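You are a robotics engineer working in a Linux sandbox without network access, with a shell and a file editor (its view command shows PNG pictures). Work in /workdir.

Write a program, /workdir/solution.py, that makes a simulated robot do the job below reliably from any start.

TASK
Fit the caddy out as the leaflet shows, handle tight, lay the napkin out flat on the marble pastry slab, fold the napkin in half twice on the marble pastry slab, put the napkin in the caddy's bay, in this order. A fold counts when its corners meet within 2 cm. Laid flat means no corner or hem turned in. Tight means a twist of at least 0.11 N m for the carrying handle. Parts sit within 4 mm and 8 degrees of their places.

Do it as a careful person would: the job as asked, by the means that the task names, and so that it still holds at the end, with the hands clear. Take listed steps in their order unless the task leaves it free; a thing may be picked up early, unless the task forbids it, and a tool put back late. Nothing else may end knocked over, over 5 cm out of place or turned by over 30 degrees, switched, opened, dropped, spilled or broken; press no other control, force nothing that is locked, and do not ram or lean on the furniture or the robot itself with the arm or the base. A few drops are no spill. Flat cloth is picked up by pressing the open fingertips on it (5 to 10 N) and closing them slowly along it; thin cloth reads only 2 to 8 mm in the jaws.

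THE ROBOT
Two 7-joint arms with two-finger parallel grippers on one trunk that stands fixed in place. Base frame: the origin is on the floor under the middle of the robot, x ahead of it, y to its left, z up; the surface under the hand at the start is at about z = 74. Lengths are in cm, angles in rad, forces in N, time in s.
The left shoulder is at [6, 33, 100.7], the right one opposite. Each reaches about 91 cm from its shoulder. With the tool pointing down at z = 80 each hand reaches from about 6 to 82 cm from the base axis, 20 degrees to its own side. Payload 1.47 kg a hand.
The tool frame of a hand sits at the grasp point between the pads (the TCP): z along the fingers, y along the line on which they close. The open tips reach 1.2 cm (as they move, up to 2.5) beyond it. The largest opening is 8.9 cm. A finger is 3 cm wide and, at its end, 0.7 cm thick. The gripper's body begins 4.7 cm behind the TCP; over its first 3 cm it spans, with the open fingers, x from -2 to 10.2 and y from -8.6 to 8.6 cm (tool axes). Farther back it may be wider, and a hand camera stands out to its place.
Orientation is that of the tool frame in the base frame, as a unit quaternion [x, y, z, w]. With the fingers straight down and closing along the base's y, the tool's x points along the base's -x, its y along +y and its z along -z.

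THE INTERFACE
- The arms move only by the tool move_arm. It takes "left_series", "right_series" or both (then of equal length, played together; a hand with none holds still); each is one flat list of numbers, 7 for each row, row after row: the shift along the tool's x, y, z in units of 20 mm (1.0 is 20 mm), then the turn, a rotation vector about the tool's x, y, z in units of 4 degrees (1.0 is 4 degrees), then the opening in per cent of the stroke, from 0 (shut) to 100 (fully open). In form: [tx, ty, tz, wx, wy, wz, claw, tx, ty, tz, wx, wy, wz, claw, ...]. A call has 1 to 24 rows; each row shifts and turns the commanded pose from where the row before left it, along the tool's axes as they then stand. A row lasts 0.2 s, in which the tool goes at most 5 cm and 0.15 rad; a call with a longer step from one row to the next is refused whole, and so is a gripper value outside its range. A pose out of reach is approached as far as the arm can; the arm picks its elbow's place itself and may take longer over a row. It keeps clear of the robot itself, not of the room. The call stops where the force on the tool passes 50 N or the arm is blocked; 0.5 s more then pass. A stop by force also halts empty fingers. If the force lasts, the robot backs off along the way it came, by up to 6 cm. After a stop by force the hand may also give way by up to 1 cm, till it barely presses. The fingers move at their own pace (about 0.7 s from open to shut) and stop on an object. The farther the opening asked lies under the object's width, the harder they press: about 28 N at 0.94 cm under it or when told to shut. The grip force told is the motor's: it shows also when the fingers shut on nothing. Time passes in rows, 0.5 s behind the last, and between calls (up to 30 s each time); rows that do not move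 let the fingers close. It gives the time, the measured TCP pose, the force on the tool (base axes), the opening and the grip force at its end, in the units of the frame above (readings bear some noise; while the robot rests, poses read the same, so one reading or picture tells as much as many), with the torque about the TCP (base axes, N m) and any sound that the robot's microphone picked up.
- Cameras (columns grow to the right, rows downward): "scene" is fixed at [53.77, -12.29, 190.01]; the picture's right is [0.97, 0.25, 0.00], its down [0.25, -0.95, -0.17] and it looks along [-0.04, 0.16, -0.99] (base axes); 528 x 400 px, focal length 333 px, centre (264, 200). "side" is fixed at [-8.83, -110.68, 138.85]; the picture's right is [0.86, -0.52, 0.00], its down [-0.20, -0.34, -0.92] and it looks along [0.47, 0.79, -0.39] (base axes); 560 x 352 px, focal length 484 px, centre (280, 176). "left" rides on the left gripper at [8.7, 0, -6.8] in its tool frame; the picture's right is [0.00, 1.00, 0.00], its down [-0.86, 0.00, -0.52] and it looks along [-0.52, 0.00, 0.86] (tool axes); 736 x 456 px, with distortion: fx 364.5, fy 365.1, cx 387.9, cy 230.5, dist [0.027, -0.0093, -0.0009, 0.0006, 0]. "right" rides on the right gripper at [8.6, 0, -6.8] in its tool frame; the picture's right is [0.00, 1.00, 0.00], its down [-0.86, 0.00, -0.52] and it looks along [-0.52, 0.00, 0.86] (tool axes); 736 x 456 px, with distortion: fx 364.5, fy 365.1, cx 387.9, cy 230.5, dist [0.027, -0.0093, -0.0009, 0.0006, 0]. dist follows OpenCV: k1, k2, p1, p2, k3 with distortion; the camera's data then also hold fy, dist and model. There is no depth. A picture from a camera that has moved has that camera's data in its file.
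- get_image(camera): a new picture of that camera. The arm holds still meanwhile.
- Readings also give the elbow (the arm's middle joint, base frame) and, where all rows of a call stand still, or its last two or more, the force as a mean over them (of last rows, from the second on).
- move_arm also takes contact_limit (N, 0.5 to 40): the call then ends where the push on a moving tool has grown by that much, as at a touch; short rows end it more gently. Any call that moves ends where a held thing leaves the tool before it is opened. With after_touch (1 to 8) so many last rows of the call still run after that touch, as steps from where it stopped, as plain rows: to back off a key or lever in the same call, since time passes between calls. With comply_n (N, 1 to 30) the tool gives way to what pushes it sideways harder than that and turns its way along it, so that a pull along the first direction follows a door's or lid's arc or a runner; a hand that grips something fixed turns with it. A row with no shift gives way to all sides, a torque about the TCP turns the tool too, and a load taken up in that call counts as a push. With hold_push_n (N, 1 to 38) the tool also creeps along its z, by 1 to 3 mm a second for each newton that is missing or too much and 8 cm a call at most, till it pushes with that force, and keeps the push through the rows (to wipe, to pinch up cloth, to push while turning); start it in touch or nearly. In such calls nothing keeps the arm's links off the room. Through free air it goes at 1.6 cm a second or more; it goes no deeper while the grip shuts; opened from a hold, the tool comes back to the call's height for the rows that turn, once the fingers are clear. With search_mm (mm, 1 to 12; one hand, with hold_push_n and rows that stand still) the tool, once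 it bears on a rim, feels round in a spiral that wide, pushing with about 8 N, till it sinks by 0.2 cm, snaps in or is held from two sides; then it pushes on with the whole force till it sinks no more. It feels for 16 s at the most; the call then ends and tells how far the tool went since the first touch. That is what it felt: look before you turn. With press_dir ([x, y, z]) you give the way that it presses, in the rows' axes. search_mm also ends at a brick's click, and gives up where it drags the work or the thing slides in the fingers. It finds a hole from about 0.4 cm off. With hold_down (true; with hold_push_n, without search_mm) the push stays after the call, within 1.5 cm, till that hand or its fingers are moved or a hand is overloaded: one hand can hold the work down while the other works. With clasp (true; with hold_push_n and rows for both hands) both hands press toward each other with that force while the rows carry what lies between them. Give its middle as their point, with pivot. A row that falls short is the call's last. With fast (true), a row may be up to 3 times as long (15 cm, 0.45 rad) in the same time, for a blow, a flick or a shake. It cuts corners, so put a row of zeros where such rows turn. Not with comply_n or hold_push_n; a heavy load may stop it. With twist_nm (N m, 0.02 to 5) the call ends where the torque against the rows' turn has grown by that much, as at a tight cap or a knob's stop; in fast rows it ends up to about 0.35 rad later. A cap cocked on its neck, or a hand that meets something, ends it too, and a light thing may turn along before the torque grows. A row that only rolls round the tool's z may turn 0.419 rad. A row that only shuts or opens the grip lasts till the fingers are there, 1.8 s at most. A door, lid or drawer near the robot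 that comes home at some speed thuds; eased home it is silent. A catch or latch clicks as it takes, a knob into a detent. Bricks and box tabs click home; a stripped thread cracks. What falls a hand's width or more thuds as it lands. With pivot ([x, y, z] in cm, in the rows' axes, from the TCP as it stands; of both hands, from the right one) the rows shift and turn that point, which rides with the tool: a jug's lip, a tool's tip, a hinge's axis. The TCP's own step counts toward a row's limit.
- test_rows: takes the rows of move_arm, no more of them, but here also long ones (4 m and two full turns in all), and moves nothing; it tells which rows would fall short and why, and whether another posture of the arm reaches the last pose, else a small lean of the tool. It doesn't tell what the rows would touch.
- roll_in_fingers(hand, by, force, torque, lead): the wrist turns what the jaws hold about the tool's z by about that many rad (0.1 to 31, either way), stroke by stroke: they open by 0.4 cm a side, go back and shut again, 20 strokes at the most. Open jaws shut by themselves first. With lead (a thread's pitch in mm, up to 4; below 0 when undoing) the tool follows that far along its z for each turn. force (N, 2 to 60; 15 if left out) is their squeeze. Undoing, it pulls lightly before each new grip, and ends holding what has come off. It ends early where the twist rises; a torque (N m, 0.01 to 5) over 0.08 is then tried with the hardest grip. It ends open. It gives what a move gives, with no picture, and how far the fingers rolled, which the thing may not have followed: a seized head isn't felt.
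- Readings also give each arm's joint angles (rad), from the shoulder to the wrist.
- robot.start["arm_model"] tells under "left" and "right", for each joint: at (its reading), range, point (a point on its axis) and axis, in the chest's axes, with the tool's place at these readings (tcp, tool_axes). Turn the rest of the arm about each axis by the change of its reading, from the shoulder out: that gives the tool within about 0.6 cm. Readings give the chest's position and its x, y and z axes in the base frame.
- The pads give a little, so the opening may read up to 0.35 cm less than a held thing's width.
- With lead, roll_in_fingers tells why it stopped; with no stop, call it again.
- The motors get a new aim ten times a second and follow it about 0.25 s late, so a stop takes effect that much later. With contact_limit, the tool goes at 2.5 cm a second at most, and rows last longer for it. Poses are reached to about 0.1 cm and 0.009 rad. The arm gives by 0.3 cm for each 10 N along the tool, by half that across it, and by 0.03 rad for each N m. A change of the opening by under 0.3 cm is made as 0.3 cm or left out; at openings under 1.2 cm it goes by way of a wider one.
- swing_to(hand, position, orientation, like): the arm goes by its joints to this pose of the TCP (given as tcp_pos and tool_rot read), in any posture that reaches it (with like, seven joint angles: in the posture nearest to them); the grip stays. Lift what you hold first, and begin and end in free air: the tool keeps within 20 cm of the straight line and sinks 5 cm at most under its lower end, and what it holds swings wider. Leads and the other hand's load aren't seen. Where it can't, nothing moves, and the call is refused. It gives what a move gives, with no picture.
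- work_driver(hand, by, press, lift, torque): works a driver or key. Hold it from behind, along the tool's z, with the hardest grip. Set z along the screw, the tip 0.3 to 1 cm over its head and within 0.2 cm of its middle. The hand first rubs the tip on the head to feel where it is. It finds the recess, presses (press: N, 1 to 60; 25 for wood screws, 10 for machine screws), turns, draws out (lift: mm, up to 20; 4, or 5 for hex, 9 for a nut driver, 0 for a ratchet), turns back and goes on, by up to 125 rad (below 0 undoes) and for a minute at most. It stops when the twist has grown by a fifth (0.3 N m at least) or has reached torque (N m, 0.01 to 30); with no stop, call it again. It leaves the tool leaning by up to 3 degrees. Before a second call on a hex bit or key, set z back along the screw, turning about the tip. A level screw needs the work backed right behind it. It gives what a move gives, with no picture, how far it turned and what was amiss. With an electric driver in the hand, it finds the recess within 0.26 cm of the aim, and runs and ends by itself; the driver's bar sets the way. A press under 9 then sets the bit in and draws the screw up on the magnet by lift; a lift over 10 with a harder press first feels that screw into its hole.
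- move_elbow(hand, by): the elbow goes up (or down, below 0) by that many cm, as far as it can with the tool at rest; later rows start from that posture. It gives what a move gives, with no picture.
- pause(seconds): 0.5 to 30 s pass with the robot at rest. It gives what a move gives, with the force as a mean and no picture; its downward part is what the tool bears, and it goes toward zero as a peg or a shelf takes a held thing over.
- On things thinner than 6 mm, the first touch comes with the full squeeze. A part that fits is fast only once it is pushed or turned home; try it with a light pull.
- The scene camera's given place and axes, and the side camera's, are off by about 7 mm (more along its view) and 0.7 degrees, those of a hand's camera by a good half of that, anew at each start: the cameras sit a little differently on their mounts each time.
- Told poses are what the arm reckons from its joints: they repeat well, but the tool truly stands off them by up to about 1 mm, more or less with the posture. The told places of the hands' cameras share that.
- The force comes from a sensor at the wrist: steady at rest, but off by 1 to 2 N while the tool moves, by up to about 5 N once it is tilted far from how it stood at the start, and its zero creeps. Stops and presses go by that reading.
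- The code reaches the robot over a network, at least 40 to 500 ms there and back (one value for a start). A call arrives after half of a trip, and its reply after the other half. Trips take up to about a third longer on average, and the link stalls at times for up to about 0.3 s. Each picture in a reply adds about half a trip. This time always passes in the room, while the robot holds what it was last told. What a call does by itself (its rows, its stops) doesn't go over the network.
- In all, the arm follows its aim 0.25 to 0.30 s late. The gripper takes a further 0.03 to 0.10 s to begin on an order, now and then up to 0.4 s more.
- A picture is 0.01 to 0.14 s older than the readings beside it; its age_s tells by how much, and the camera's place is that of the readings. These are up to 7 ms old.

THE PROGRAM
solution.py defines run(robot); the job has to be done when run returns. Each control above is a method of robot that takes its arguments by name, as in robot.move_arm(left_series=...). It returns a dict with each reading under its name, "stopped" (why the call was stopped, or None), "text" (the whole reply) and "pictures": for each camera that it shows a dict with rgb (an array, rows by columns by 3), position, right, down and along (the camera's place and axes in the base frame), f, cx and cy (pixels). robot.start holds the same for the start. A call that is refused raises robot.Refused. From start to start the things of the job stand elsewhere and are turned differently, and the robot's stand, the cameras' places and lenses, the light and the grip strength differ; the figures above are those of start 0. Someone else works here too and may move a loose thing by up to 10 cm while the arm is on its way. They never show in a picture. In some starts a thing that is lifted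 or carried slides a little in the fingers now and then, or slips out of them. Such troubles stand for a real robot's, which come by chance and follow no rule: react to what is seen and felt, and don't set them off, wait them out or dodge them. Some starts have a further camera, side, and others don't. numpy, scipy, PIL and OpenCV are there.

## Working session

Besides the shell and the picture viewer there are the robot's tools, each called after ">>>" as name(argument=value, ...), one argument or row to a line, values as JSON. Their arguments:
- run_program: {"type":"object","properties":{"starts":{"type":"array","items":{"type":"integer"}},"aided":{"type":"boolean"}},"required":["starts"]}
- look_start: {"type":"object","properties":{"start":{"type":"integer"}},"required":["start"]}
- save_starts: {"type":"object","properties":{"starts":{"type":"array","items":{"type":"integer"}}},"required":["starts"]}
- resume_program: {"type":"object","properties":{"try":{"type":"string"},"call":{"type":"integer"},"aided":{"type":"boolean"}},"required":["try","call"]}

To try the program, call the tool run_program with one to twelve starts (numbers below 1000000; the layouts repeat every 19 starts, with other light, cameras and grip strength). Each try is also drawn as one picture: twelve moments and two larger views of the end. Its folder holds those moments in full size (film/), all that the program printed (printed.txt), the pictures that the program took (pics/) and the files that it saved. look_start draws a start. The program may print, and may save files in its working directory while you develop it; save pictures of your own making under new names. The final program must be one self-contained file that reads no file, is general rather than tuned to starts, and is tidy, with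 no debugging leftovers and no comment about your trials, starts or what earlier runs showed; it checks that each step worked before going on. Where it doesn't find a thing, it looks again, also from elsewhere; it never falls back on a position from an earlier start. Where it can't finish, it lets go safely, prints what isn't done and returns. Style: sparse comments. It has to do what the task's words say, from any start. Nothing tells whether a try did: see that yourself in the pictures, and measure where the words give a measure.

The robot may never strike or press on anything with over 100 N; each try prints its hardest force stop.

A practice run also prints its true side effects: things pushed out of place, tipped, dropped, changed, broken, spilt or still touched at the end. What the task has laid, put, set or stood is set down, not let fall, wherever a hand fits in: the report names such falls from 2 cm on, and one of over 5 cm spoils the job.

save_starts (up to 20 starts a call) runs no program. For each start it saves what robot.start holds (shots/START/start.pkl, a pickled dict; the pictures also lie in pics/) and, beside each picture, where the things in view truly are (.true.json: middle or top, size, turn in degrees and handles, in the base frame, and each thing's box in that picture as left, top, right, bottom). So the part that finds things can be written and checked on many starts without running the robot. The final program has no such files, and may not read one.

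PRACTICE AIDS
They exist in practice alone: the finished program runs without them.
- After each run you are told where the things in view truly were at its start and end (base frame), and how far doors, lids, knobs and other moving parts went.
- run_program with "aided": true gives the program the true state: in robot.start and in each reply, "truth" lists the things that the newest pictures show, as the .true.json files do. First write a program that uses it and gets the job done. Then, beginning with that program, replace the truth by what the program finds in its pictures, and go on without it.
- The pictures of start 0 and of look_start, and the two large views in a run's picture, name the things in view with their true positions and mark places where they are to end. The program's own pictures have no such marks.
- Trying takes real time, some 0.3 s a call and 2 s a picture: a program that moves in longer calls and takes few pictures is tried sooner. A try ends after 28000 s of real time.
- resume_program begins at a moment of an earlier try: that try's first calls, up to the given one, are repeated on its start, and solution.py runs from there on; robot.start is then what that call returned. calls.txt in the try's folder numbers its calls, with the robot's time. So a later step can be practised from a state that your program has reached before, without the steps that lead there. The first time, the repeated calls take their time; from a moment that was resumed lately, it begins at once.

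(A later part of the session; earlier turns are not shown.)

View /workdir/v/a.png

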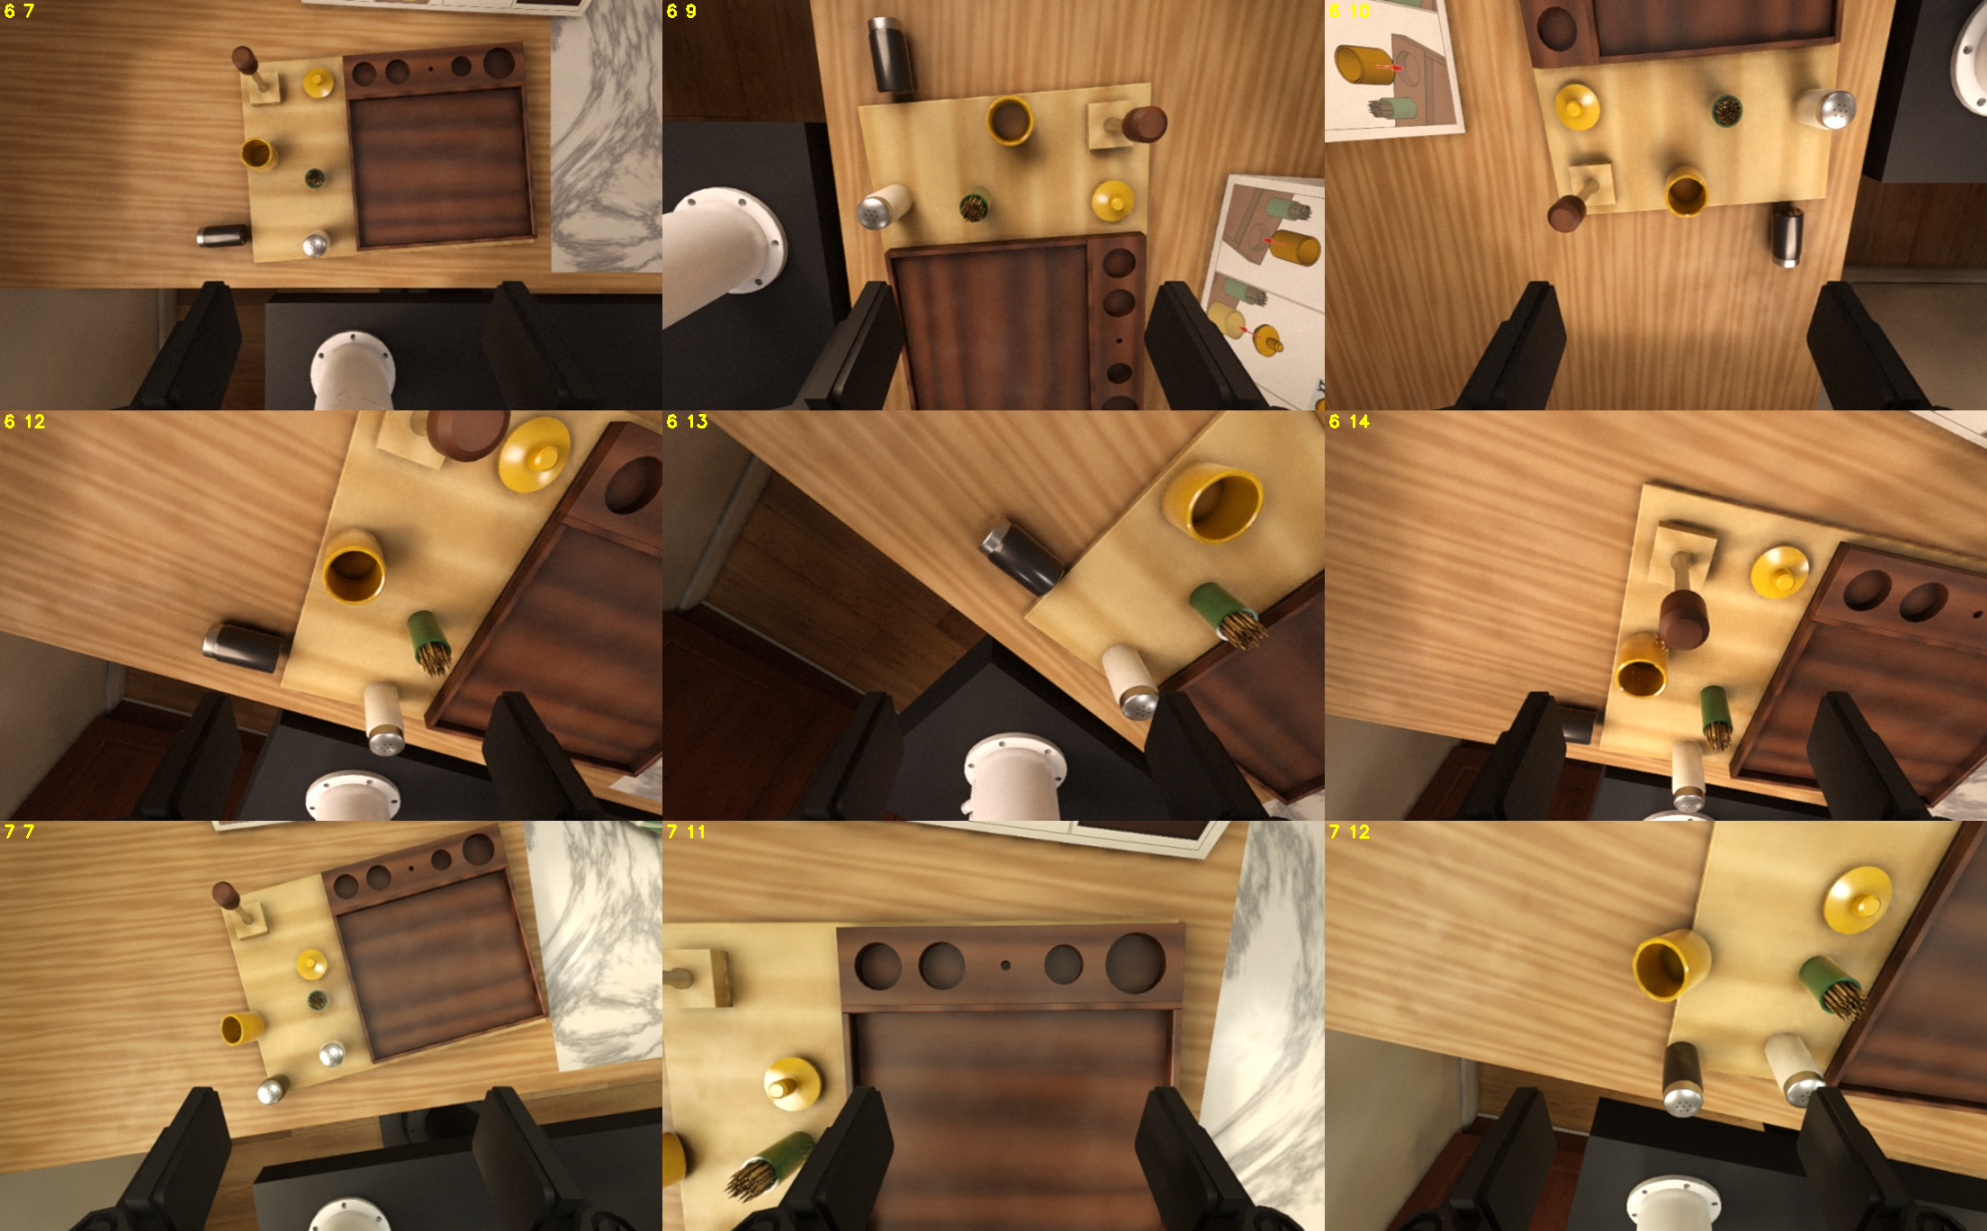

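```bash
cd /workdir && ls && cat build.sh && cat src/core.py
```

```text
base0.py
build.sh
cal.py
cal005.pkl
cal2.py
cal3.py
lv.py
mont.py
pics
runs
shots
solution.py
src
start0
tr.py
v
#!/bin/bash
cd /workdir; : > solution.py
for f in "$@"; do cat src/$f.py >> solution.py; printf '\n\n' >> solution.py; done
python3 - <<'P'
s=open('/workdir/solution.py').read().rstrip()+'\n'
open('/workdir/solution.py','w').write(s); compile(s,'solution.py','exec')
P
"""Fits out the table caddy, then lays out, folds and stows the napkin."""
import itertools
import math

import cv2
import numpy as np
from scipy import ndimage
from scipy.optimize import least_squares
from scipy.spatial.transform import Rotation

HANDS = ("left", "right")
UP = np.array([0.0, 0.0, 1.0])
STROKE = 8.9
NADIR_LEAN = 0.545
# How far a camera may be from what is told: shift, turn, focal length, centre, distortion.
MOUNT_SPREAD = np.array([0.5] * 3 + [0.008] * 3 + [0.01, 3.0, 3.0, 0.01])


class Failed(Exception):
    pass


# ---------------------------------------------------------------- geometry

def unit(v):
    return np.asarray(v, float) / (np.linalg.norm(v) + 1e-12)


def norm(v):
    return float(np.linalg.norm(v))


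def wrap(angle):
    return (angle + np.pi) % (2 * np.pi) - np.pi


def ray(angle):
    return np.array([math.cos(angle), math.sin(angle)])


def bearing(v):
    return math.atan2(v[1], v[0])


def across(v):
    return np.array([-v[1], v[0]])


def at(xy, z):
    return np.array([xy[0], xy[1], z], float)


def turn(rotvec):
    return Rotation.from_rotvec(rotvec).as_matrix()


def rotvec(matrix):
    return Rotation.from_matrix(matrix).as_rotvec()


def tool(heading, lean=0.0, toward=None):
    """Tool axes with the camera's side at `heading` and the fingers leaning toward `toward`."""
    c, s = ray(heading)
    upright = np.array([[c, s, 0], [s, -c, 0], [0, 0, -1.0]])
    way = ray(heading if toward is None else toward)
    return turn(-lean * at(across(way), 0)) @ upright


def split(axes):
    """Tool axes as (swing away from straight down, heading)."""
    normal = np.cross(-UP, axes[:, 2])
    swing = unit(normal) * math.atan2(norm(normal), -axes[2, 2])
    return swing, bearing(turn(-swing) @ axes[:, 0])


def tip_length(width):
    return float(np.interp(width, [0, 1.7, 3.5, 5.3, 7.1, 8.9], [2.45, 2.52, 2.44, 2.25, 1.83, 1.22]))


# ---------------------------------------------------------------- pictures

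class View:
    """A picture with the place of its camera."""

    def __init__(self, picture, hand=None, pose=None, width=None):
        self.rgb = np.asarray(picture["rgb"])
        self.hand, self.pose, self.width = hand, pose, width
        axes = np.array([picture["right"], picture["down"], picture["along"]], float).T
        self.told = (np.array(picture["position"], float), Rotation.from_matrix(axes).as_matrix())
        self.lens = (np.array([picture["f"], picture.get("fy", picture["f"])], float),
                     np.array([picture["cx"], picture["cy"]], float),
                     np.array(picture.get("dist", np.zeros(5)), float))
        self.correct(np.zeros(MOUNT_SPREAD.size))
        self.size = np.array(self.rgb.shape[1::-1])
        self.clear = self._clear_of_fingers()

    def correct(self, mount):
        (origin, axes), (focal, centre, dist) = self.told, self.lens
        self.origin, self.axes = origin + axes @ mount[:3], axes @ turn(mount[3:6])
        self.focal, self.centre = focal * (1 + mount[6]), centre + mount[7:9]
        self.dist = dist + [mount[9], 0, 0, 0, 0]
        return self

    def _distort(self, x, y):
        k1, k2, p1, p2, k3 = self.dist
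        r2 = np.minimum(x * x + y * y, 2.5)
        gain = 1 + r2 * (k1 + r2 * (k2 + r2 * k3))
        return (x * gain + 2 * p1 * x * y + p2 * (r2 + 2 * x * x),
                y * gain + p1 * (r2 + 2 * y * y) + 2 * p2 * x * y)

    def project(self, points):
        local = (np.asarray(points, float) - self.origin) @ self.axes
        depth = np.maximum(local[..., 2], 1e-3)
        x, y = self._distort(local[..., 0] / depth, local[..., 1] / depth)
        return np.stack([x, y], -1) * self.focal + self.centre

    def local_rays(self, pixels):
        seen = (np.asarray(pixels, float) - self.centre) / self.focal
        ideal = seen.copy()
        for _ in range(5):
            ideal += seen - np.stack(self._distort(ideal[..., 0], ideal[..., 1]), -1)
        return np.concatenate([ideal, np.ones_like(ideal[..., :1])], -1)

    def on_plane(self, pixels, z):
        rays = self.local_rays(pixels) @ self.axes.T
        return self.origin + rays * ((z - self.origin[2]) / np.minimum(rays[..., 2], -1e-3))[..., None]

    def _clear_of_fingers(self):
        clear = np.ones(self.rgb.shape[:2], np.uint8)
        if self.pose is None:
            return clear
        position, axes = self.pose
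        half, tip = self.width / 2, tip_length(self.width) + 0.5
        for side in (-1, 1):
            corners = [(x, side * y, z) for x in (-2.0, 2.0)
                       for y, z in ((half - 0.4, tip), (half + 1.2, tip), (half - 0.4, -4.7),
                                    (half + 2.4, tip - 4.2), (half + 4.4, -4.7))]
            outline = self.project(position + np.array(corners) @ axes.T)
            cv2.fillConvexPoly(clear, cv2.convexHull(outline.round().astype(np.int32)), 0)
        return clear

    def sample(self, image, points, border=0):
        pixels = self.project(points).astype(np.float32)
        flat = pixels if pixels.ndim == 3 else pixels.reshape(1, -1, 2)
        values = cv2.remap(image, flat[..., 0], flat[..., 1], cv2.INTER_LINEAR, borderValue=border)
        return values.reshape(pixels.shape[:-1] + image.shape[2:])

    def sees(self, points):
        return self.sample(self.clear.astype(np.float32), points) > 0.99


class Grid:
    """A level map: rows run along x, columns along y."""

    def __init__(self, centre, half, step, z):
        self.step, self.z = step, z
        self.corner = np.asarray(centre[:2], float) - half
        self.shape = tuple(int(round(n)) + 1 for n in 2 * np.broadcast_to(half, 2) / step)
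        self.xy = self.place(np.moveaxis(np.indices(self.shape), 0, -1))
        self.points = np.concatenate([self.xy, np.full(self.shape + (1,), z)], -1)

    def place(self, cells):
        return self.corner + np.asarray(cells, float) * self.step

    def cell(self, xy):
        return (np.asarray(xy, float)[..., :2] - self.corner) / self.step

    def read(self, image, xy):
        cells = np.moveaxis(np.atleast_2d(self.cell(xy)), -1, 0)
        return ndimage.map_coordinates(image.astype(np.float32), cells, order=1)


# ---------------------------------------------------------------- robot

class Rig:
    """The two arms and their cameras, addressed by poses in the base frame."""

    def __init__(self, robot):
        self.robot, self.state = robot, robot.start
        self.grip = {hand: 100.0 for hand in HANDS}
        self.mount = {name: np.zeros(MOUNT_SPREAD.size) for name in HANDS + ("scene",)}
        chest = np.array(robot.start["chest position"], float)
        model = robot.start["arm_model"]
        self.shoulder = {hand: chest + model[hand]["point"][0] for hand in HANDS}
        self.sense = {hand: -np.sign(np.dot(model[hand]["axis"][6], model[hand]["tool_axes"][2]))
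                      for hand in HANDS}
        self.table = 74.0

    def pose(self, hand):
        return (np.array(self.state[hand + "_tcp_pos"], float),
                Rotation.from_quat(self.state[hand + "_tool_rot"]).as_matrix())

    def width(self, hand):
        return float(self.state[hand + "_gripper_width"])

    def force(self, hand):
        return np.array(self.state.get(hand + "_mean force", self.state[hand + "_ft_force"]), float)

    def outward(self, hand, point):
        return bearing(np.asarray(point)[:2] - self.shoulder[hand][:2])

    def wrist(self, hand):
        """How far the camera's side is turned from pointing away from the shoulder."""
        position, axes = self.pose(hand)
        joint = self.sense[hand] * self.state[hand + "_joint angles"][6]
        return joint + wrap(split(axes)[1] - self.outward(hand, position) - joint)

    def slack(self, hand, position, axes):
        """How much farther the arm could stretch at this pose."""
        arm = position - 24.7 * axes[:, 2] - self.shoulder[hand]
        along = arm @ axes[:, 2]
        return 64.9 - math.hypot(along, norm(arm - along * axes[:, 2]) - 7.6)

    def call(self, name, **arguments):
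        self.state = getattr(self.robot, name)(**arguments)
        return self.state["stopped"]

    def look(self, camera):
        picture = self.robot.get_image(camera=camera)["pictures"][camera]
        if camera in HANDS:
            view = View(picture, camera, self.pose(camera), self.width(camera))
        else:
            view = View(picture)
        return view.correct(self.mount[camera])

    def leg(self, hand, start, end, wrist, step):
        """The poses between two poses, turning the way that the wrist can."""
        (p0, r0), (p1, r1) = start, end
        (swing0, heading0), (swing1, heading1) = split(r0), split(r1)
        spin = wrap(heading1 - heading0)
        after = wrist + spin - wrap(self.outward(hand, p1) - self.outward(hand, p0))
        if abs(after) > max(np.pi, abs(wrist)) and abs(spin) > 0.15:
            spin, after = spin - math.copysign(2 * np.pi, after), after - math.copysign(2 * np.pi, after)
        tilt = norm(swing1 - swing0)
        turning = math.hypot(spin, tilt) + 0.3 * min(abs(spin), tilt)
        count = max(norm(p1 - p0) / step, turning / 0.145, 1)

        def pose_at(t):
            return p0 + t * (p1 - p0), turn(swing0 + t * (swing1 - swing0)) @ tool(heading0 + t * spin)

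        return math.ceil(count - 1e-6), pose_at, after

    def rows(self, stations, step=4.5):
        """Rows for stations, each a dict of hand: (position, axes[, grip]); None keeps a value."""
        hands = [hand for hand in HANDS if any(hand in station for station in stations)]
        now = {hand: self.pose(hand) for hand in hands}
        wrist = {hand: self.wrist(hand) for hand in hands}
        rows = {hand: [] for hand in hands}
        for station in stations:
            legs = {}
            for hand in hands:
                position, axes, grip = (tuple(station.get(hand, ())) + (None,) * 3)[:3]
                goal = (now[hand][0] if position is None else np.asarray(position, float),
                        now[hand][1] if axes is None else axes)
                *legs[hand], wrist[hand] = self.leg(hand, now[hand], goal, wrist[hand], station.get("step", step))
                if grip is not None:
                    self.grip[hand] = float(np.clip(grip, 0, 100))
            count = max(max(n for n, _ in legs.values()), station.get("rows", 1))
            for hand in hands:
                for i in range(count):
                    (p0, r0), (p1, r1) = now[hand], legs[hand][1]((i + 1) / count)
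                    rows[hand].append([*(r0.T @ (p1 - p0) / 2), *(np.degrees(rotvec(r0.T @ r1)) / 4),
                                       self.grip[hand]])
                    now[hand] = p1, r1
        return rows

    def play(self, rows, **options):
        total = len(next(iter(rows.values())))
        size = math.ceil(total / math.ceil(total / 24))
        for first in range(0, total, size):
            series = {hand + "_series": [float(v) for row in part[first:first + size] for v in row]
                      for hand, part in rows.items()}
            if self.call("move_arm", **series, **options):
                break
        return self.state["stopped"]

    def move(self, stations, step=4.5, **options):
        return self.play(self.rows(stations, step), **options)

    def go(self, hand, *stops, step=4.5, **options):
        return self.move([{hand: stop} for stop in stops], step, **options)

    def camera_over(self, hand, xy, height, heading=None, lean=NADIR_LEAN):
        """The pose at which the hand's camera has `xy` in the clear part of its picture."""
        heading = self.outward(hand, xy) if heading is None else heading
        axes = tool(heading, lean)
        sight = axes @ unit([-0.36, 0, 0.93])
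        origin = at(xy, self.table) + sight * height / sight[2]
        return origin - axes @ np.array([8.7, 0, -6.8]), axes
```

```bash
cd /workdir && cat src/survey.py src/dbg.py src/exp1.py src/exp3.py
```

```text
# ---------------------------------------------------------------- slab and camera mounts

SLAB = np.array([47.0, 45.0])


class Rect:
    def __init__(self, centre, angle, size):
        self.centre, self.angle, self.size = np.asarray(centre, float)[:2], angle, np.asarray(size, float)
        self.axes = np.array([ray(angle), across(ray(angle))])

    def local(self, xy):
        return (np.asarray(xy, float)[..., :2] - self.centre) @ self.axes.T

    def world(self, local):
        return self.centre + np.asarray(local, float) @ self.axes

    def margin(self, xy):
        """How far inside the rectangle; below zero outside."""
        return (self.size / 2 - abs(self.local(xy))).min(-1)

    def corners(self):
        return self.world(np.array([(-1, -1), (1, -1), (1, 1), (-1, 1)]) * self.size / 2)


def logs(rgb):
    return np.log(rgb.astype(np.float32) + 4)


def fit_rectangle(grid, inside, size, rim):
    """The rectangle of a given size that best holds the positive cells and is rimmed by negative ones."""
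    window = Grid((0, 0), np.ceil(norm(size) / 2 + rim), grid.step, 0)

    def best_at(angle):
        depth = Rect((0, 0), angle, size).margin(window.xy)
        inner, outer = depth > 0, (depth <= 0) & (depth > -rim)
        edge = inner & (depth < rim)
        kernel = inner / inner.sum() / 2 + edge / edge.sum() / 4 - outer / outer.sum() / 4
        score = cv2.filter2D(inside, -1, kernel.astype(np.float32), borderType=cv2.BORDER_CONSTANT)
        cell = np.unravel_index(np.argmax(score), score.shape)
        return float(score[cell]), angle, cell

    rough = max(best_at(angle) for angle in np.radians(np.arange(-90, 90, 4)))[1]
    score, angle, cell = max(best_at(rough + change) for change in np.radians(np.arange(-3, 4)))
    return Rect(grid.place(cell), angle, size), score


def find_slab(views, z):
    grid = Grid((55, 0), (50, 80), 0.5, z)
    votes, weight = np.zeros(grid.shape, np.float32), np.zeros(grid.shape, np.float32)
    for view in views:
        rgb = view.sample(cv2.GaussianBlur(view.rgb, (0, 0), 0.4 + 0.8 * bool(view.hand)), grid.points)
        seen, tone = view.sees(grid.points), logs(rgb)
        warmth = tone[..., 0] - tone[..., 2]
        bright = seen & (rgb[..., 1] > 0.55 * np.percentile(rgb[..., 1][seen], 90))
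        pale = warmth < np.percentile(warmth[bright], 10) + 0.3
        known = seen & (greenness(rgb) < 0.1)
        votes += known * np.where(pale & bright, 1, np.where(pale, -0.2, -1))
        weight += known
    slab, score = fit_rectangle(grid, votes / np.maximum(weight, 1), SLAB, 1.5)
    return slab if score > 0.5 else None


def vein_matches(views, slab, z, reach):
    """Pixel pairs that show the same spot of marble in two pictures."""
    grid, half = Grid(slab.centre, 26, 0.1, z), 20
    reach = int(reach / grid.step)
    maps = []
    for view in views:
        rgb = view.sample(view.rgb, grid.points)
        usable = view.sees(grid.points) & (slab.margin(grid.xy) > -1)
        usable &= cv2.dilate((greenness(rgb) > 0.15).astype(np.uint8), disc(12)) == 0
        grey = logs(rgb).mean(-1)
        maps.append((cv2.GaussianBlur(grey, (0, 0), 1.5) - cv2.GaussianBlur(grey, (0, 0), 8),
                     ndimage.minimum_filter(usable, 2 * half + 9)))
    spots = np.arange(half + reach, grid.shape[0] - half - reach, 25)
    matches = []
    for a, b in itertools.combinations(range(len(views)), 2):
        cells = []
        for r, c in itertools.product(spots, spots):
            if not (maps[a][1][r, c] and maps[b][1][r, c]):
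                continue
            span = half + reach
            score = cv2.matchTemplate(maps[b][0][r - span:r + span + 1, c - span:c + span + 1],
                                      maps[a][0][r - half:r + half + 1, c - half:c + half + 1],
                                      cv2.TM_CCOEFF_NORMED)
            i, j = np.unravel_index(np.argmax(score), score.shape)
            if score[i, j] < 0.8 or min(i, j) < 1 or max(i, j) >= 2 * reach:
                continue
            s = score[i - 1:i + 2, j - 1:j + 2]
            mixed = (s[2, 2] + s[0, 0] - s[0, 2] - s[2, 0]) / 4
            curve = np.array([[s[2, 1] + s[0, 1] - 2 * s[1, 1], mixed], [mixed, s[1, 2] + s[1, 0] - 2 * s[1, 1]]])
            if np.linalg.eigvalsh(curve)[1] < -0.012:
                shift = np.linalg.solve(curve, [s[0, 1] - s[2, 1], s[1, 0] - s[1, 2]]) / 2
                cells.append([(r, c), np.array([r + i, c + j]) - reach + shift])
        if len(cells) > 3:
            points = np.insert(grid.place(cells), 2, z, axis=-1)
            matches.append((a, b, views[a].project(points[:, 0]), views[b].project(points[:, 1])))
    return matches


def fit_mounts(views, slab, z):
    """Each hand camera's offset on its mount, and the height of the slab."""
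    spread = np.concatenate([MOUNT_SPREAD, MOUNT_SPREAD, [1.0]])

    def unpack(x):
        values = x * spread
        mounts = dict(zip(HANDS, values[:-1].reshape(2, -1)))
        for view in views:
            view.correct(mounts[view.hand])
        return mounts, z + values[-1]

    def misfit(x):
        level = unpack(x)[1]
        gaps = [(views[b].project(views[a].on_plane(p, level)) - q).ravel() for a, b, p, q in matches]
        return np.concatenate(gaps + [x * 1.5])

    x = np.zeros(spread.size)
    for reach, scale in ((2.4, 3.0), (0.6, 1.5)):
        matches = vein_matches(views, slab, unpack(x)[1], reach)
        fit = least_squares(misfit, x, loss="soft_l1", f_scale=scale, max_nfev=15)
        x = fit.x
    counts = {hand: sum(len(p) for a, b, p, _ in matches if hand in (views[a].hand, views[b].hand))
              for hand in HANDS}
    if min(counts.values()) < 40 or np.median(abs(fit.fun)) > 1.5:
        return None
    fit_mounts.info = counts, np.median(abs(fit.fun))
    return unpack(x)


def rest_pose(rig, hand):
    side = np.sign(rig.shoulder[hand][1])
    return at(rig.shoulder[hand][:2] + [34, 10 * side], rig.table + 34), tool(0.3 * side, 0.25)


def survey(rig):
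    """Finds the slab and calibrates both hand cameras on its veins."""
    for attempt in range(3):
        spot = rig.shoulder["right"][:2] + [44 + 6 * attempt, 8 - 8 * attempt]
        rig.move([{hand: (at(rig.pose(hand)[0], max(rig.pose(hand)[0][2], rig.table + 34)),) for hand in HANDS},
                  {"right": rig.camera_over("right", spot, 56), "left": rest_pose(rig, "left")}])
        views = [rig.look("right")]
        slab = find_slab(views + [rig.look("scene")], rig.table)
        if slab is None:
            continue
        for hand, turns in (("right", (1.7, -1.5)), ("left", (-1.5, 0.2, 1.9))):
            for index, angle in enumerate(turns):
                spot = slab.centre + (-9, 2 + 6 * (hand == "left") - 3 * attempt)
                heading = rig.outward(hand, spot) + angle
                pose = rig.camera_over(hand, spot, 31 + 9 * index, heading, 0.6 if abs(angle) < 1 else 0.0)
                rig.go(hand, pose)
                views.append(rig.look(hand))
            rig.go(hand, rest_pose(rig, hand))
        found = fit_mounts(views, slab, rig.table)
        if found:
            rig.mount.update(found[0])
            rig.table = found[1]
            return find_slab(views, rig.table) or slab
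    raise Failed("the marble slab could not be made out")
import pickle, time
T0 = time.time(); LOG = open('log.txt', 'w')
def log(rig, *a):
    print('[%.0f/%.0f]' % (rig.state['time_s'], time.time() - T0), *[np.round(x, 2).tolist() if isinstance(x, (np.ndarray, float, np.floating)) else x for x in a], file=LOG, flush=True)
TRUTH = {}
_look = Rig.look
NPIC = [0]
def look(self, camera):
    reply = self.robot.get_image(camera=camera)
    picture = reply["pictures"][camera]
    for o in reply.get('truth') or []: TRUTH[o['name']] = o
    args = (camera, self.pose(camera), self.width(camera)) if camera in HANDS else ()
    NPIC[0] += 1
    pic = dict(picture); pic['rgb'] = cv2.imencode('.png', np.asarray(pic['rgb']))[1]
    pickle.dump(dict(picture=pic, args=args, mount=self.mount[camera], table=self.table, truth=reply.get('truth'), time=self.state['time_s']), open('view_%03d_%s.pkl' % (NPIC[0], camera), 'wb'))
    return View(picture, *args).correct(self.mount[camera])
Rig.look = look
_call = Rig.call
def call(self, name, **kw):
    r = _call(self, name, **kw)
    for line in self.state['text'].split('\n'):
        if 'out of reach' in line or 'sound' in line or 'clear of' in line or ('stop' in line and 'as was asked' not in line): log(self, '  !', line[:200])
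    return r
Rig.call = call
def pinch(rig, hand, xy, axes, width=45):
    rig.go(hand, (at(xy, 86) , axes, width), (at(xy, 78), axes))
    rig.go(hand, (at(xy, 74), axes), step=0.5, contact_limit=3)
    rig.play({hand: [[0] * 6 + [g] for g in list(np.linspace(width, 0, 7)) + [0, 0]]}, hold_push_n=6)
    rig.grip[hand] = 0
    log(rig, 'pinch', hand, rig.pose(hand)[0], rig.width(hand))

def nap(rig, tag):
    n = TRUTH['napkin']; log(rig, tag, n['own_corners'], n['lies_open'], n['top_z'])
    return np.array(n['own_corners'])

def run(robot):
    rig = Rig(robot); h = 'right'
    for o in robot.start['truth']: TRUTH[o['name']] = o
    slab = np.array(TRUTH['marble pastry slab']['top'][:2]); c = np.array(TRUTH['napkin']['centre'][:2])
    rig.move([{h: rig.camera_over(h, c, 40), 'left': rig.camera_over('left', slab + [-5, 12], 50)}]); log(rig, 'over')
    rig.look(h); rig.look('left'); own = nap(rig, 'heap')
    k = int(np.argmax(own[:, 0] + 0.3 * own[:, 1])); d = unit(own[k, :2] - c); xy = own[k, :2] - 2.0 * d
    lean = next(l for l in np.arange(0, 1, 0.1) if rig.slack(h, at(xy, 77), tool(bearing(d), l, rig.outward(h, xy))) > 2)
    log(rig, 'corner', k, xy, lean)
    rig.go('left', (at([35, 25], 110), tool(-0.3, 0.3)))
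    pinch(rig, h, xy, tool(bearing(d), lean, rig.outward(h, xy)))
    for rep in range(2):
        a = at(slab + [16, 10], 121); e = at(slab + [-18, -14], 78)
        hd = bearing(a - e)
        rig.go(h, (rig.pose(h)[0] * [1, 1, 0] + [-6, 0, 105], None), (a, tool(hd, 0.6)))
        rig.call('pause', seconds=1.0); rig.look('scene'); nap(rig, 'hang')
        rig.go(h, (e, tool(hd)), step=3)
        rig.go('left', rig.camera_over('left', slab + [3, 3], 42)); rig.look('left'); own = nap(rig, 'kite')
        rig.look(h)
        if rep == 0: rig.go('left', (at([35, 25], 110), tool(-0.3, 0.3)))
    log(rig, 'end')
def run(robot):
    rig = Rig(robot)
    spot = np.array([45., -25]); h = 'right'
    for angle, ht in ((1.7, 31), (-1.5, 40), (0, 35)):
        goal = rig.camera_over(h, spot, ht, rig.outward(h, spot) + angle, 0.0)
        rig.go(h, goal)
        for k in range(4):
            p, r = rig.pose(h); v = rig.look(h)
            if k == 0: v0 = v
            g = lambda v: cv2.cvtColor(v.rgb[:280], cv2.COLOR_RGB2GRAY).astype(np.float32)
            log(rig, 'tool', p - goal[0], np.degrees(rotvec(r @ goal[1].T)), 'cam', v.told[0] - goal[0] - goal[1] @ [8.6, 0, -6.8], np.degrees(rotvec(v.told[1] @ v0.told[1].T)), 'px', np.array(cv2.phaseCorrelate(g(v0), g(v))[0]))
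            if k == 2: rig.play({h: [[0] * 6 + [100]]})
            else: rig.call('pause', seconds=0.5)
```

```bash
cd /workdir && cat src/cloth_see.py lv.py tr.py mont.py cal3.py
```

```text
# ---------------------------------------------------------------- seeing the napkin

SIDE = 30.0
PITCH = SIDE / 7
STRIPE = 0.75
CHECK = PITCH - STRIPE


def disc(radius):
    size = 2 * int(round(radius)) + 1
    return cv2.getStructuringElement(cv2.MORPH_ELLIPSE, (size, size))


def greenness(rgb):
    logs = np.log(cv2.GaussianBlur(rgb.astype(np.float32), (0, 0), 0.8) + 6)
    return logs[..., 1] - np.maximum(logs[..., 0], logs[..., 2])


class Hem:
    """A straight stretch of the napkin's own edge, with the cloth on its left."""

    def __init__(self, start, end, checks):
        self.ends, self.checks = np.array([start, end]), checks
        self.length, self.way = norm(end - start), unit(end - start)
        self.inward = across(self.way)


class Cloth:
    """The napkin as a picture from above shows it: outline, whole checks and hems."""

    def __init__(self, view, centre, z, hidden=None):
        self.grid = grid = Grid(centre, 42, 0.125, z)
        self.rgb = view.sample(view.rgb, grid.points)
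        self.seen = view.sees(grid.points)
        if hidden is not None:
            self.seen &= ~hidden(view, grid)
        self.tone = greenness(self.rgb)
        sure = self.seen & (self.tone > 0.25)
        if sure.sum() * grid.step ** 2 < 30:
            raise Failed("the napkin is not in view")
        green = (self.seen & (self.tone > 0.33 * np.median(self.tone[sure]))).astype(np.uint8)
        green = cv2.morphologyEx(green, cv2.MORPH_OPEN, disc(1))
        labels, _ = ndimage.label(cv2.morphologyEx(green, cv2.MORPH_CLOSE, disc(1.1 / grid.step)))
        self.mask = ndimage.binary_fill_holes(labels == 1 + np.argmax(np.bincount(labels.ravel())[1:]))
        self.green = (green > 0) & self.mask
        self.area = self.mask.sum() * grid.step ** 2
        self.centre = grid.xy[self.mask].mean(0)
        self.whole = bool(self.seen[ndimage.binary_dilation(self.mask, iterations=4)].all())
        contour = max(cv2.findContours(self.mask.astype(np.uint8), cv2.RETR_EXTERNAL,
                                       cv2.CHAIN_APPROX_NONE)[0], key=len)
        self.outline = grid.place(contour[:, 0, ::-1])
        if cv2.contourArea(self.outline.astype(np.float32), oriented=True) < 0:
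            self.outline = self.outline[::-1]
        self.checks = self._whole_checks()
        self.hems = self._hems()

    def covers(self, xy):
        return self.grid.read(self.mask, xy) > 0.5

    def _whole_checks(self):
        checks = []
        labels, _ = ndimage.label(self.green)
        for index, box in enumerate(ndimage.find_objects(labels), 1):
            xy = self.grid.xy[box][labels[box] == index]
            area = len(xy) * self.grid.step ** 2
            if not 0.72 * CHECK ** 2 < area < 1.3 * CHECK ** 2:
                continue
            centre = xy.mean(0)
            angle = (np.angle(np.sum(((xy - centre) @ [1, 1j]) ** 4)) + np.pi) / 4
            local = (xy - centre) @ np.array([ray(angle), across(ray(angle))]).T
            sides = np.ptp(local, axis=0)
            if area > 0.86 * sides.prod() and np.all(abs(sides - CHECK) < 0.65):
                checks.append((centre, angle))
        return checks

    def _hems(self):
        hems = []
        probe = np.array([(out, side) for out in (1.0, 1.8, 2.6) for side in (-1.1, 0, 1.1)])
        for (centre, angle), quarter in itertools.product(self.checks, range(4)):
            out = ray(angle + quarter * np.pi / 2)
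            edge = centre + out * CHECK / 2
            beyond = edge + probe @ np.array([out, across(out)])
            if self.covers(beyond).any() or self.grid.read(self.seen, beyond).min() < 0.5:
                continue
            start, end = self._follow(edge, across(out))
            for hem in hems:
                if np.linalg.norm(hem.ends - [start, end], axis=1).max() < 2.0:
                    hem.checks += 1
                    break
            else:
                hems.append(Hem(start, end, 1))
        return sorted(hems, key=lambda hem: -hem.length)

    def _follow(self, point, way):
        """The ends of the straight run of the outline through a point."""
        count = len(self.outline)
        middle = int(np.argmin(np.linalg.norm(self.outline - point, axis=1)))
        ring = np.roll(self.outline, count // 2 - middle, axis=0)
        for tolerance in (0.7, 0.9, 1.0):
            off = np.flatnonzero(abs((ring - point) @ across(way)) > tolerance)
            first = off[off < count // 2].max(initial=-1) + 1
            run = ring[first:off[off > count // 2].min(initial=count)]
            along = (run - point) @ way
            core = run[(along > along.min() + 0.8) & (along < along.max() - 0.8)]
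            if len(core) > 20:
                point, fitted = core.mean(0), np.linalg.svd(core - core.mean(0), full_matrices=False)[2][0]
                way = fitted * np.sign(fitted @ way)
        along, off = (run - point) @ way, (run - point) @ across(way)
        ends = []
        for limit, sign in ((along.min(), 1), (along.max(), -1)):
            near = abs(along - limit - 2.0 * sign) < 1.0
            ends.append(point + limit * way + (np.median(off[near]) if near.any() else 0) * across(way))
        return ends
import sys,pickle,glob,cv2,numpy as np
sys.path.insert(0,'/workdir/src')
from mont import mont
def load(f,ns):
    d=pickle.load(open(f,'rb')); p=d['picture']; p['rgb']=cv2.imdecode(p['rgb'],1)
    v=ns['View'](p,*d['args']).correct(np.r_[d['mount'],np.zeros(10)][:10]); v.truth={o['name']:o for o in d['truth'] or []}; v.time=d['time']; v.file=f; v.table=d['table']
    return v
def lib(*names):
    ns={}
    for n in names: exec(compile(open(f'/workdir/src/{n}.py').read(),n,'exec'),ns)
    return ns
def top(im): return np.ascontiguousarray(im[::-1,::-1,::-1] if im.ndim==3 else im[::-1,::-1])
def draw_cloth(c,v=None,crop=26):
    im=c.rgb.copy(); im[~c.seen]//=2; g=c.grid
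    P=lambda xy:tuple(int(round(t)) for t in g.cell(xy)[::-1])
    for p in c.outline: im[P(p)[1],P(p)[0]]=(255,255,0)
    for ce,a in c.checks: cv2.circle(im,P(ce),3,(255,255,255),-1)
    for h in c.hems: cv2.line(im,P(h.ends[0]),P(h.ends[1]),(255,0,255),2); cv2.circle(im,P(h.ends[0]),4,(0,0,255),1); cv2.circle(im,P(h.ends[1]),4,(0,0,255),1)
    if v is not None and 'napkin' in v.truth:
        for q in v.truth['napkin']['own_corners']: cv2.circle(im,P(v.on_plane(v.project(q),g.z)),3,(255,0,0),-1)
    x,y=P(c.centre); n=int(crop/g.step); im=cv2.copyMakeBorder(im,n,n,n,n,0)[y:y+2*n,x:x+2*n]
    return top(im)
import json,pickle,glob,numpy as np
def truth(i):
    d={}
    for f in sorted(glob.glob(f'shots/{i}/pics/*.true.json')):
        for o in json.load(open(f))['things']: d.setdefault(o['name'],o)
    return d
def start(i): return pickle.load(open(f'shots/{i}/start.pkl','rb'))
import sys,cv2,numpy as np
def mont(ims,cols,out,labels=None,scale=1):
    h=max(i.shape[0] for i in ims); w=max(i.shape[1] for i in ims)
    rows=(len(ims)+cols-1)//cols
    M=np.zeros((rows*h,cols*w,3),np.uint8)
    for k,i in enumerate(ims):
        if i.ndim==2: i=cv2.cvtColor(i,cv2.COLOR_GRAY2BGR)
        r,c=divmod(k,cols); M[r*h:r*h+i.shape[0],c*w:c*w+i.shape[1]]=i
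        if labels: cv2.putText(M,str(labels[k]),(c*w+4,r*h+18),0,0.6,(0,255,255),2)
    if scale!=1: M=cv2.resize(M,None,fx=scale,fy=scale,interpolation=cv2.INTER_AREA if scale<1 else cv2.INTER_CUBIC)
    cv2.imwrite(out,M)
if __name__=='__main__':
    out=sys.argv[1]; cols=int(sys.argv[2]); sc=float(sys.argv[3]); fs=sys.argv[4:]
    mont([cv2.imread(f) for f in fs],cols,out,[f.split('/')[-1][:-4] if len(fs)>1 else '' for f in fs],sc)
from lv import *
ns=lib('core','cloth_see','survey'); globals().update(ns)
np.set_printoptions(precision=2,suppress=True,linewidth=200)
H=np.array([[-9.9,11.2],[-5.0,11.2],[0,11.2],[4.4,11.2],[9.6,11.2]]); R0=np.array([1.8,1.8,0.35,1.5,2.3])
def circ(v,c,r,z):
    grey=cv2.GaussianBlur(logs(v.rgb).mean(-1),(0,0),0.7)
    for w in (0.5,0.3,0.2):
        a=np.linspace(0,2*np.pi,60,endpoint=False); d=np.c_[np.cos(a),np.sin(a)]; t=np.linspace(-w,w,21)
        P=c+d[:,None]*np.maximum(r+t,0)[None,:,None]; g=np.gradient(v.sample(grey,np.insert(P,2,z,axis=-1)),axis=1)
        k=g.argmax(1); pts=P[np.arange(60),k]; wt=g.max(1).clip(0)/g.max()
        f=least_squares(lambda x:(np.linalg.norm(pts-x[:2],axis=1)-x[2])*wt,[*c,r],loss='cauchy',f_scale=0.02); c,r=f.x[:2],f.x[2]
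    return c,r
res={k:[] for k in range(3)}; ims=[]; out={}
base=ns['MOUNT_SPREAD'].copy()
for s in [0,1,3,4,5,6,7,9,12,14,17,18]:
    fs=sorted(glob.glob(f'runs/005_start{s}/view_*'))
    vs=[load(f,ns) for f in fs[:7] if 'scene' not in f]; v=load(fs[11],ns)
    sl=Rect(vs[0].truth['marble pastry slab']['top'],0,SLAB)
    T=v.truth['table caddy']; C=Rect(T['centre'],np.radians(T['yaw']),(26,28.4))
    for mode in range(3):
        src=open('src/survey.py').read()
        if mode: src=src.replace("MOUNT_SPREAD, [1.0]]","MOUNT_SPREAD, [0.005]]")
        ns['MOUNT_SPREAD'][6:]=base[6:]*(1 if mode==2 else 0.01); exec(src,ns)
        m,z=ns['fit_mounts'](vs,sl,74.0); v.correct(m['left'])
        if mode==1: out[s]=(m,z)
        o=[circ(v,C.world(h),r,z+2.8) for h,r in zip(H,R0)]
        res[mode].append([[*C.local(c),r] for c,r in o])
        print(s,mode,np.array(res[mode][-1])[2], round(ns['fit_mounts'].info[1],2),end=' | ')
    print()
    g=Grid((11,0),(4,14),0.04,76.8); P=np.insert(C.world(g.xy[...,::-1]),2,76.8,axis=-1); ims.append(v.sample(v.rgb,P)[::-1,:,::-1])
for k in res: print(k,np.median(res[k],0),np.std(res[k],0)[2])
mont(ims,2,'v/a.png'); pickle.dump(out,open('cal005.pkl','wb'))
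```

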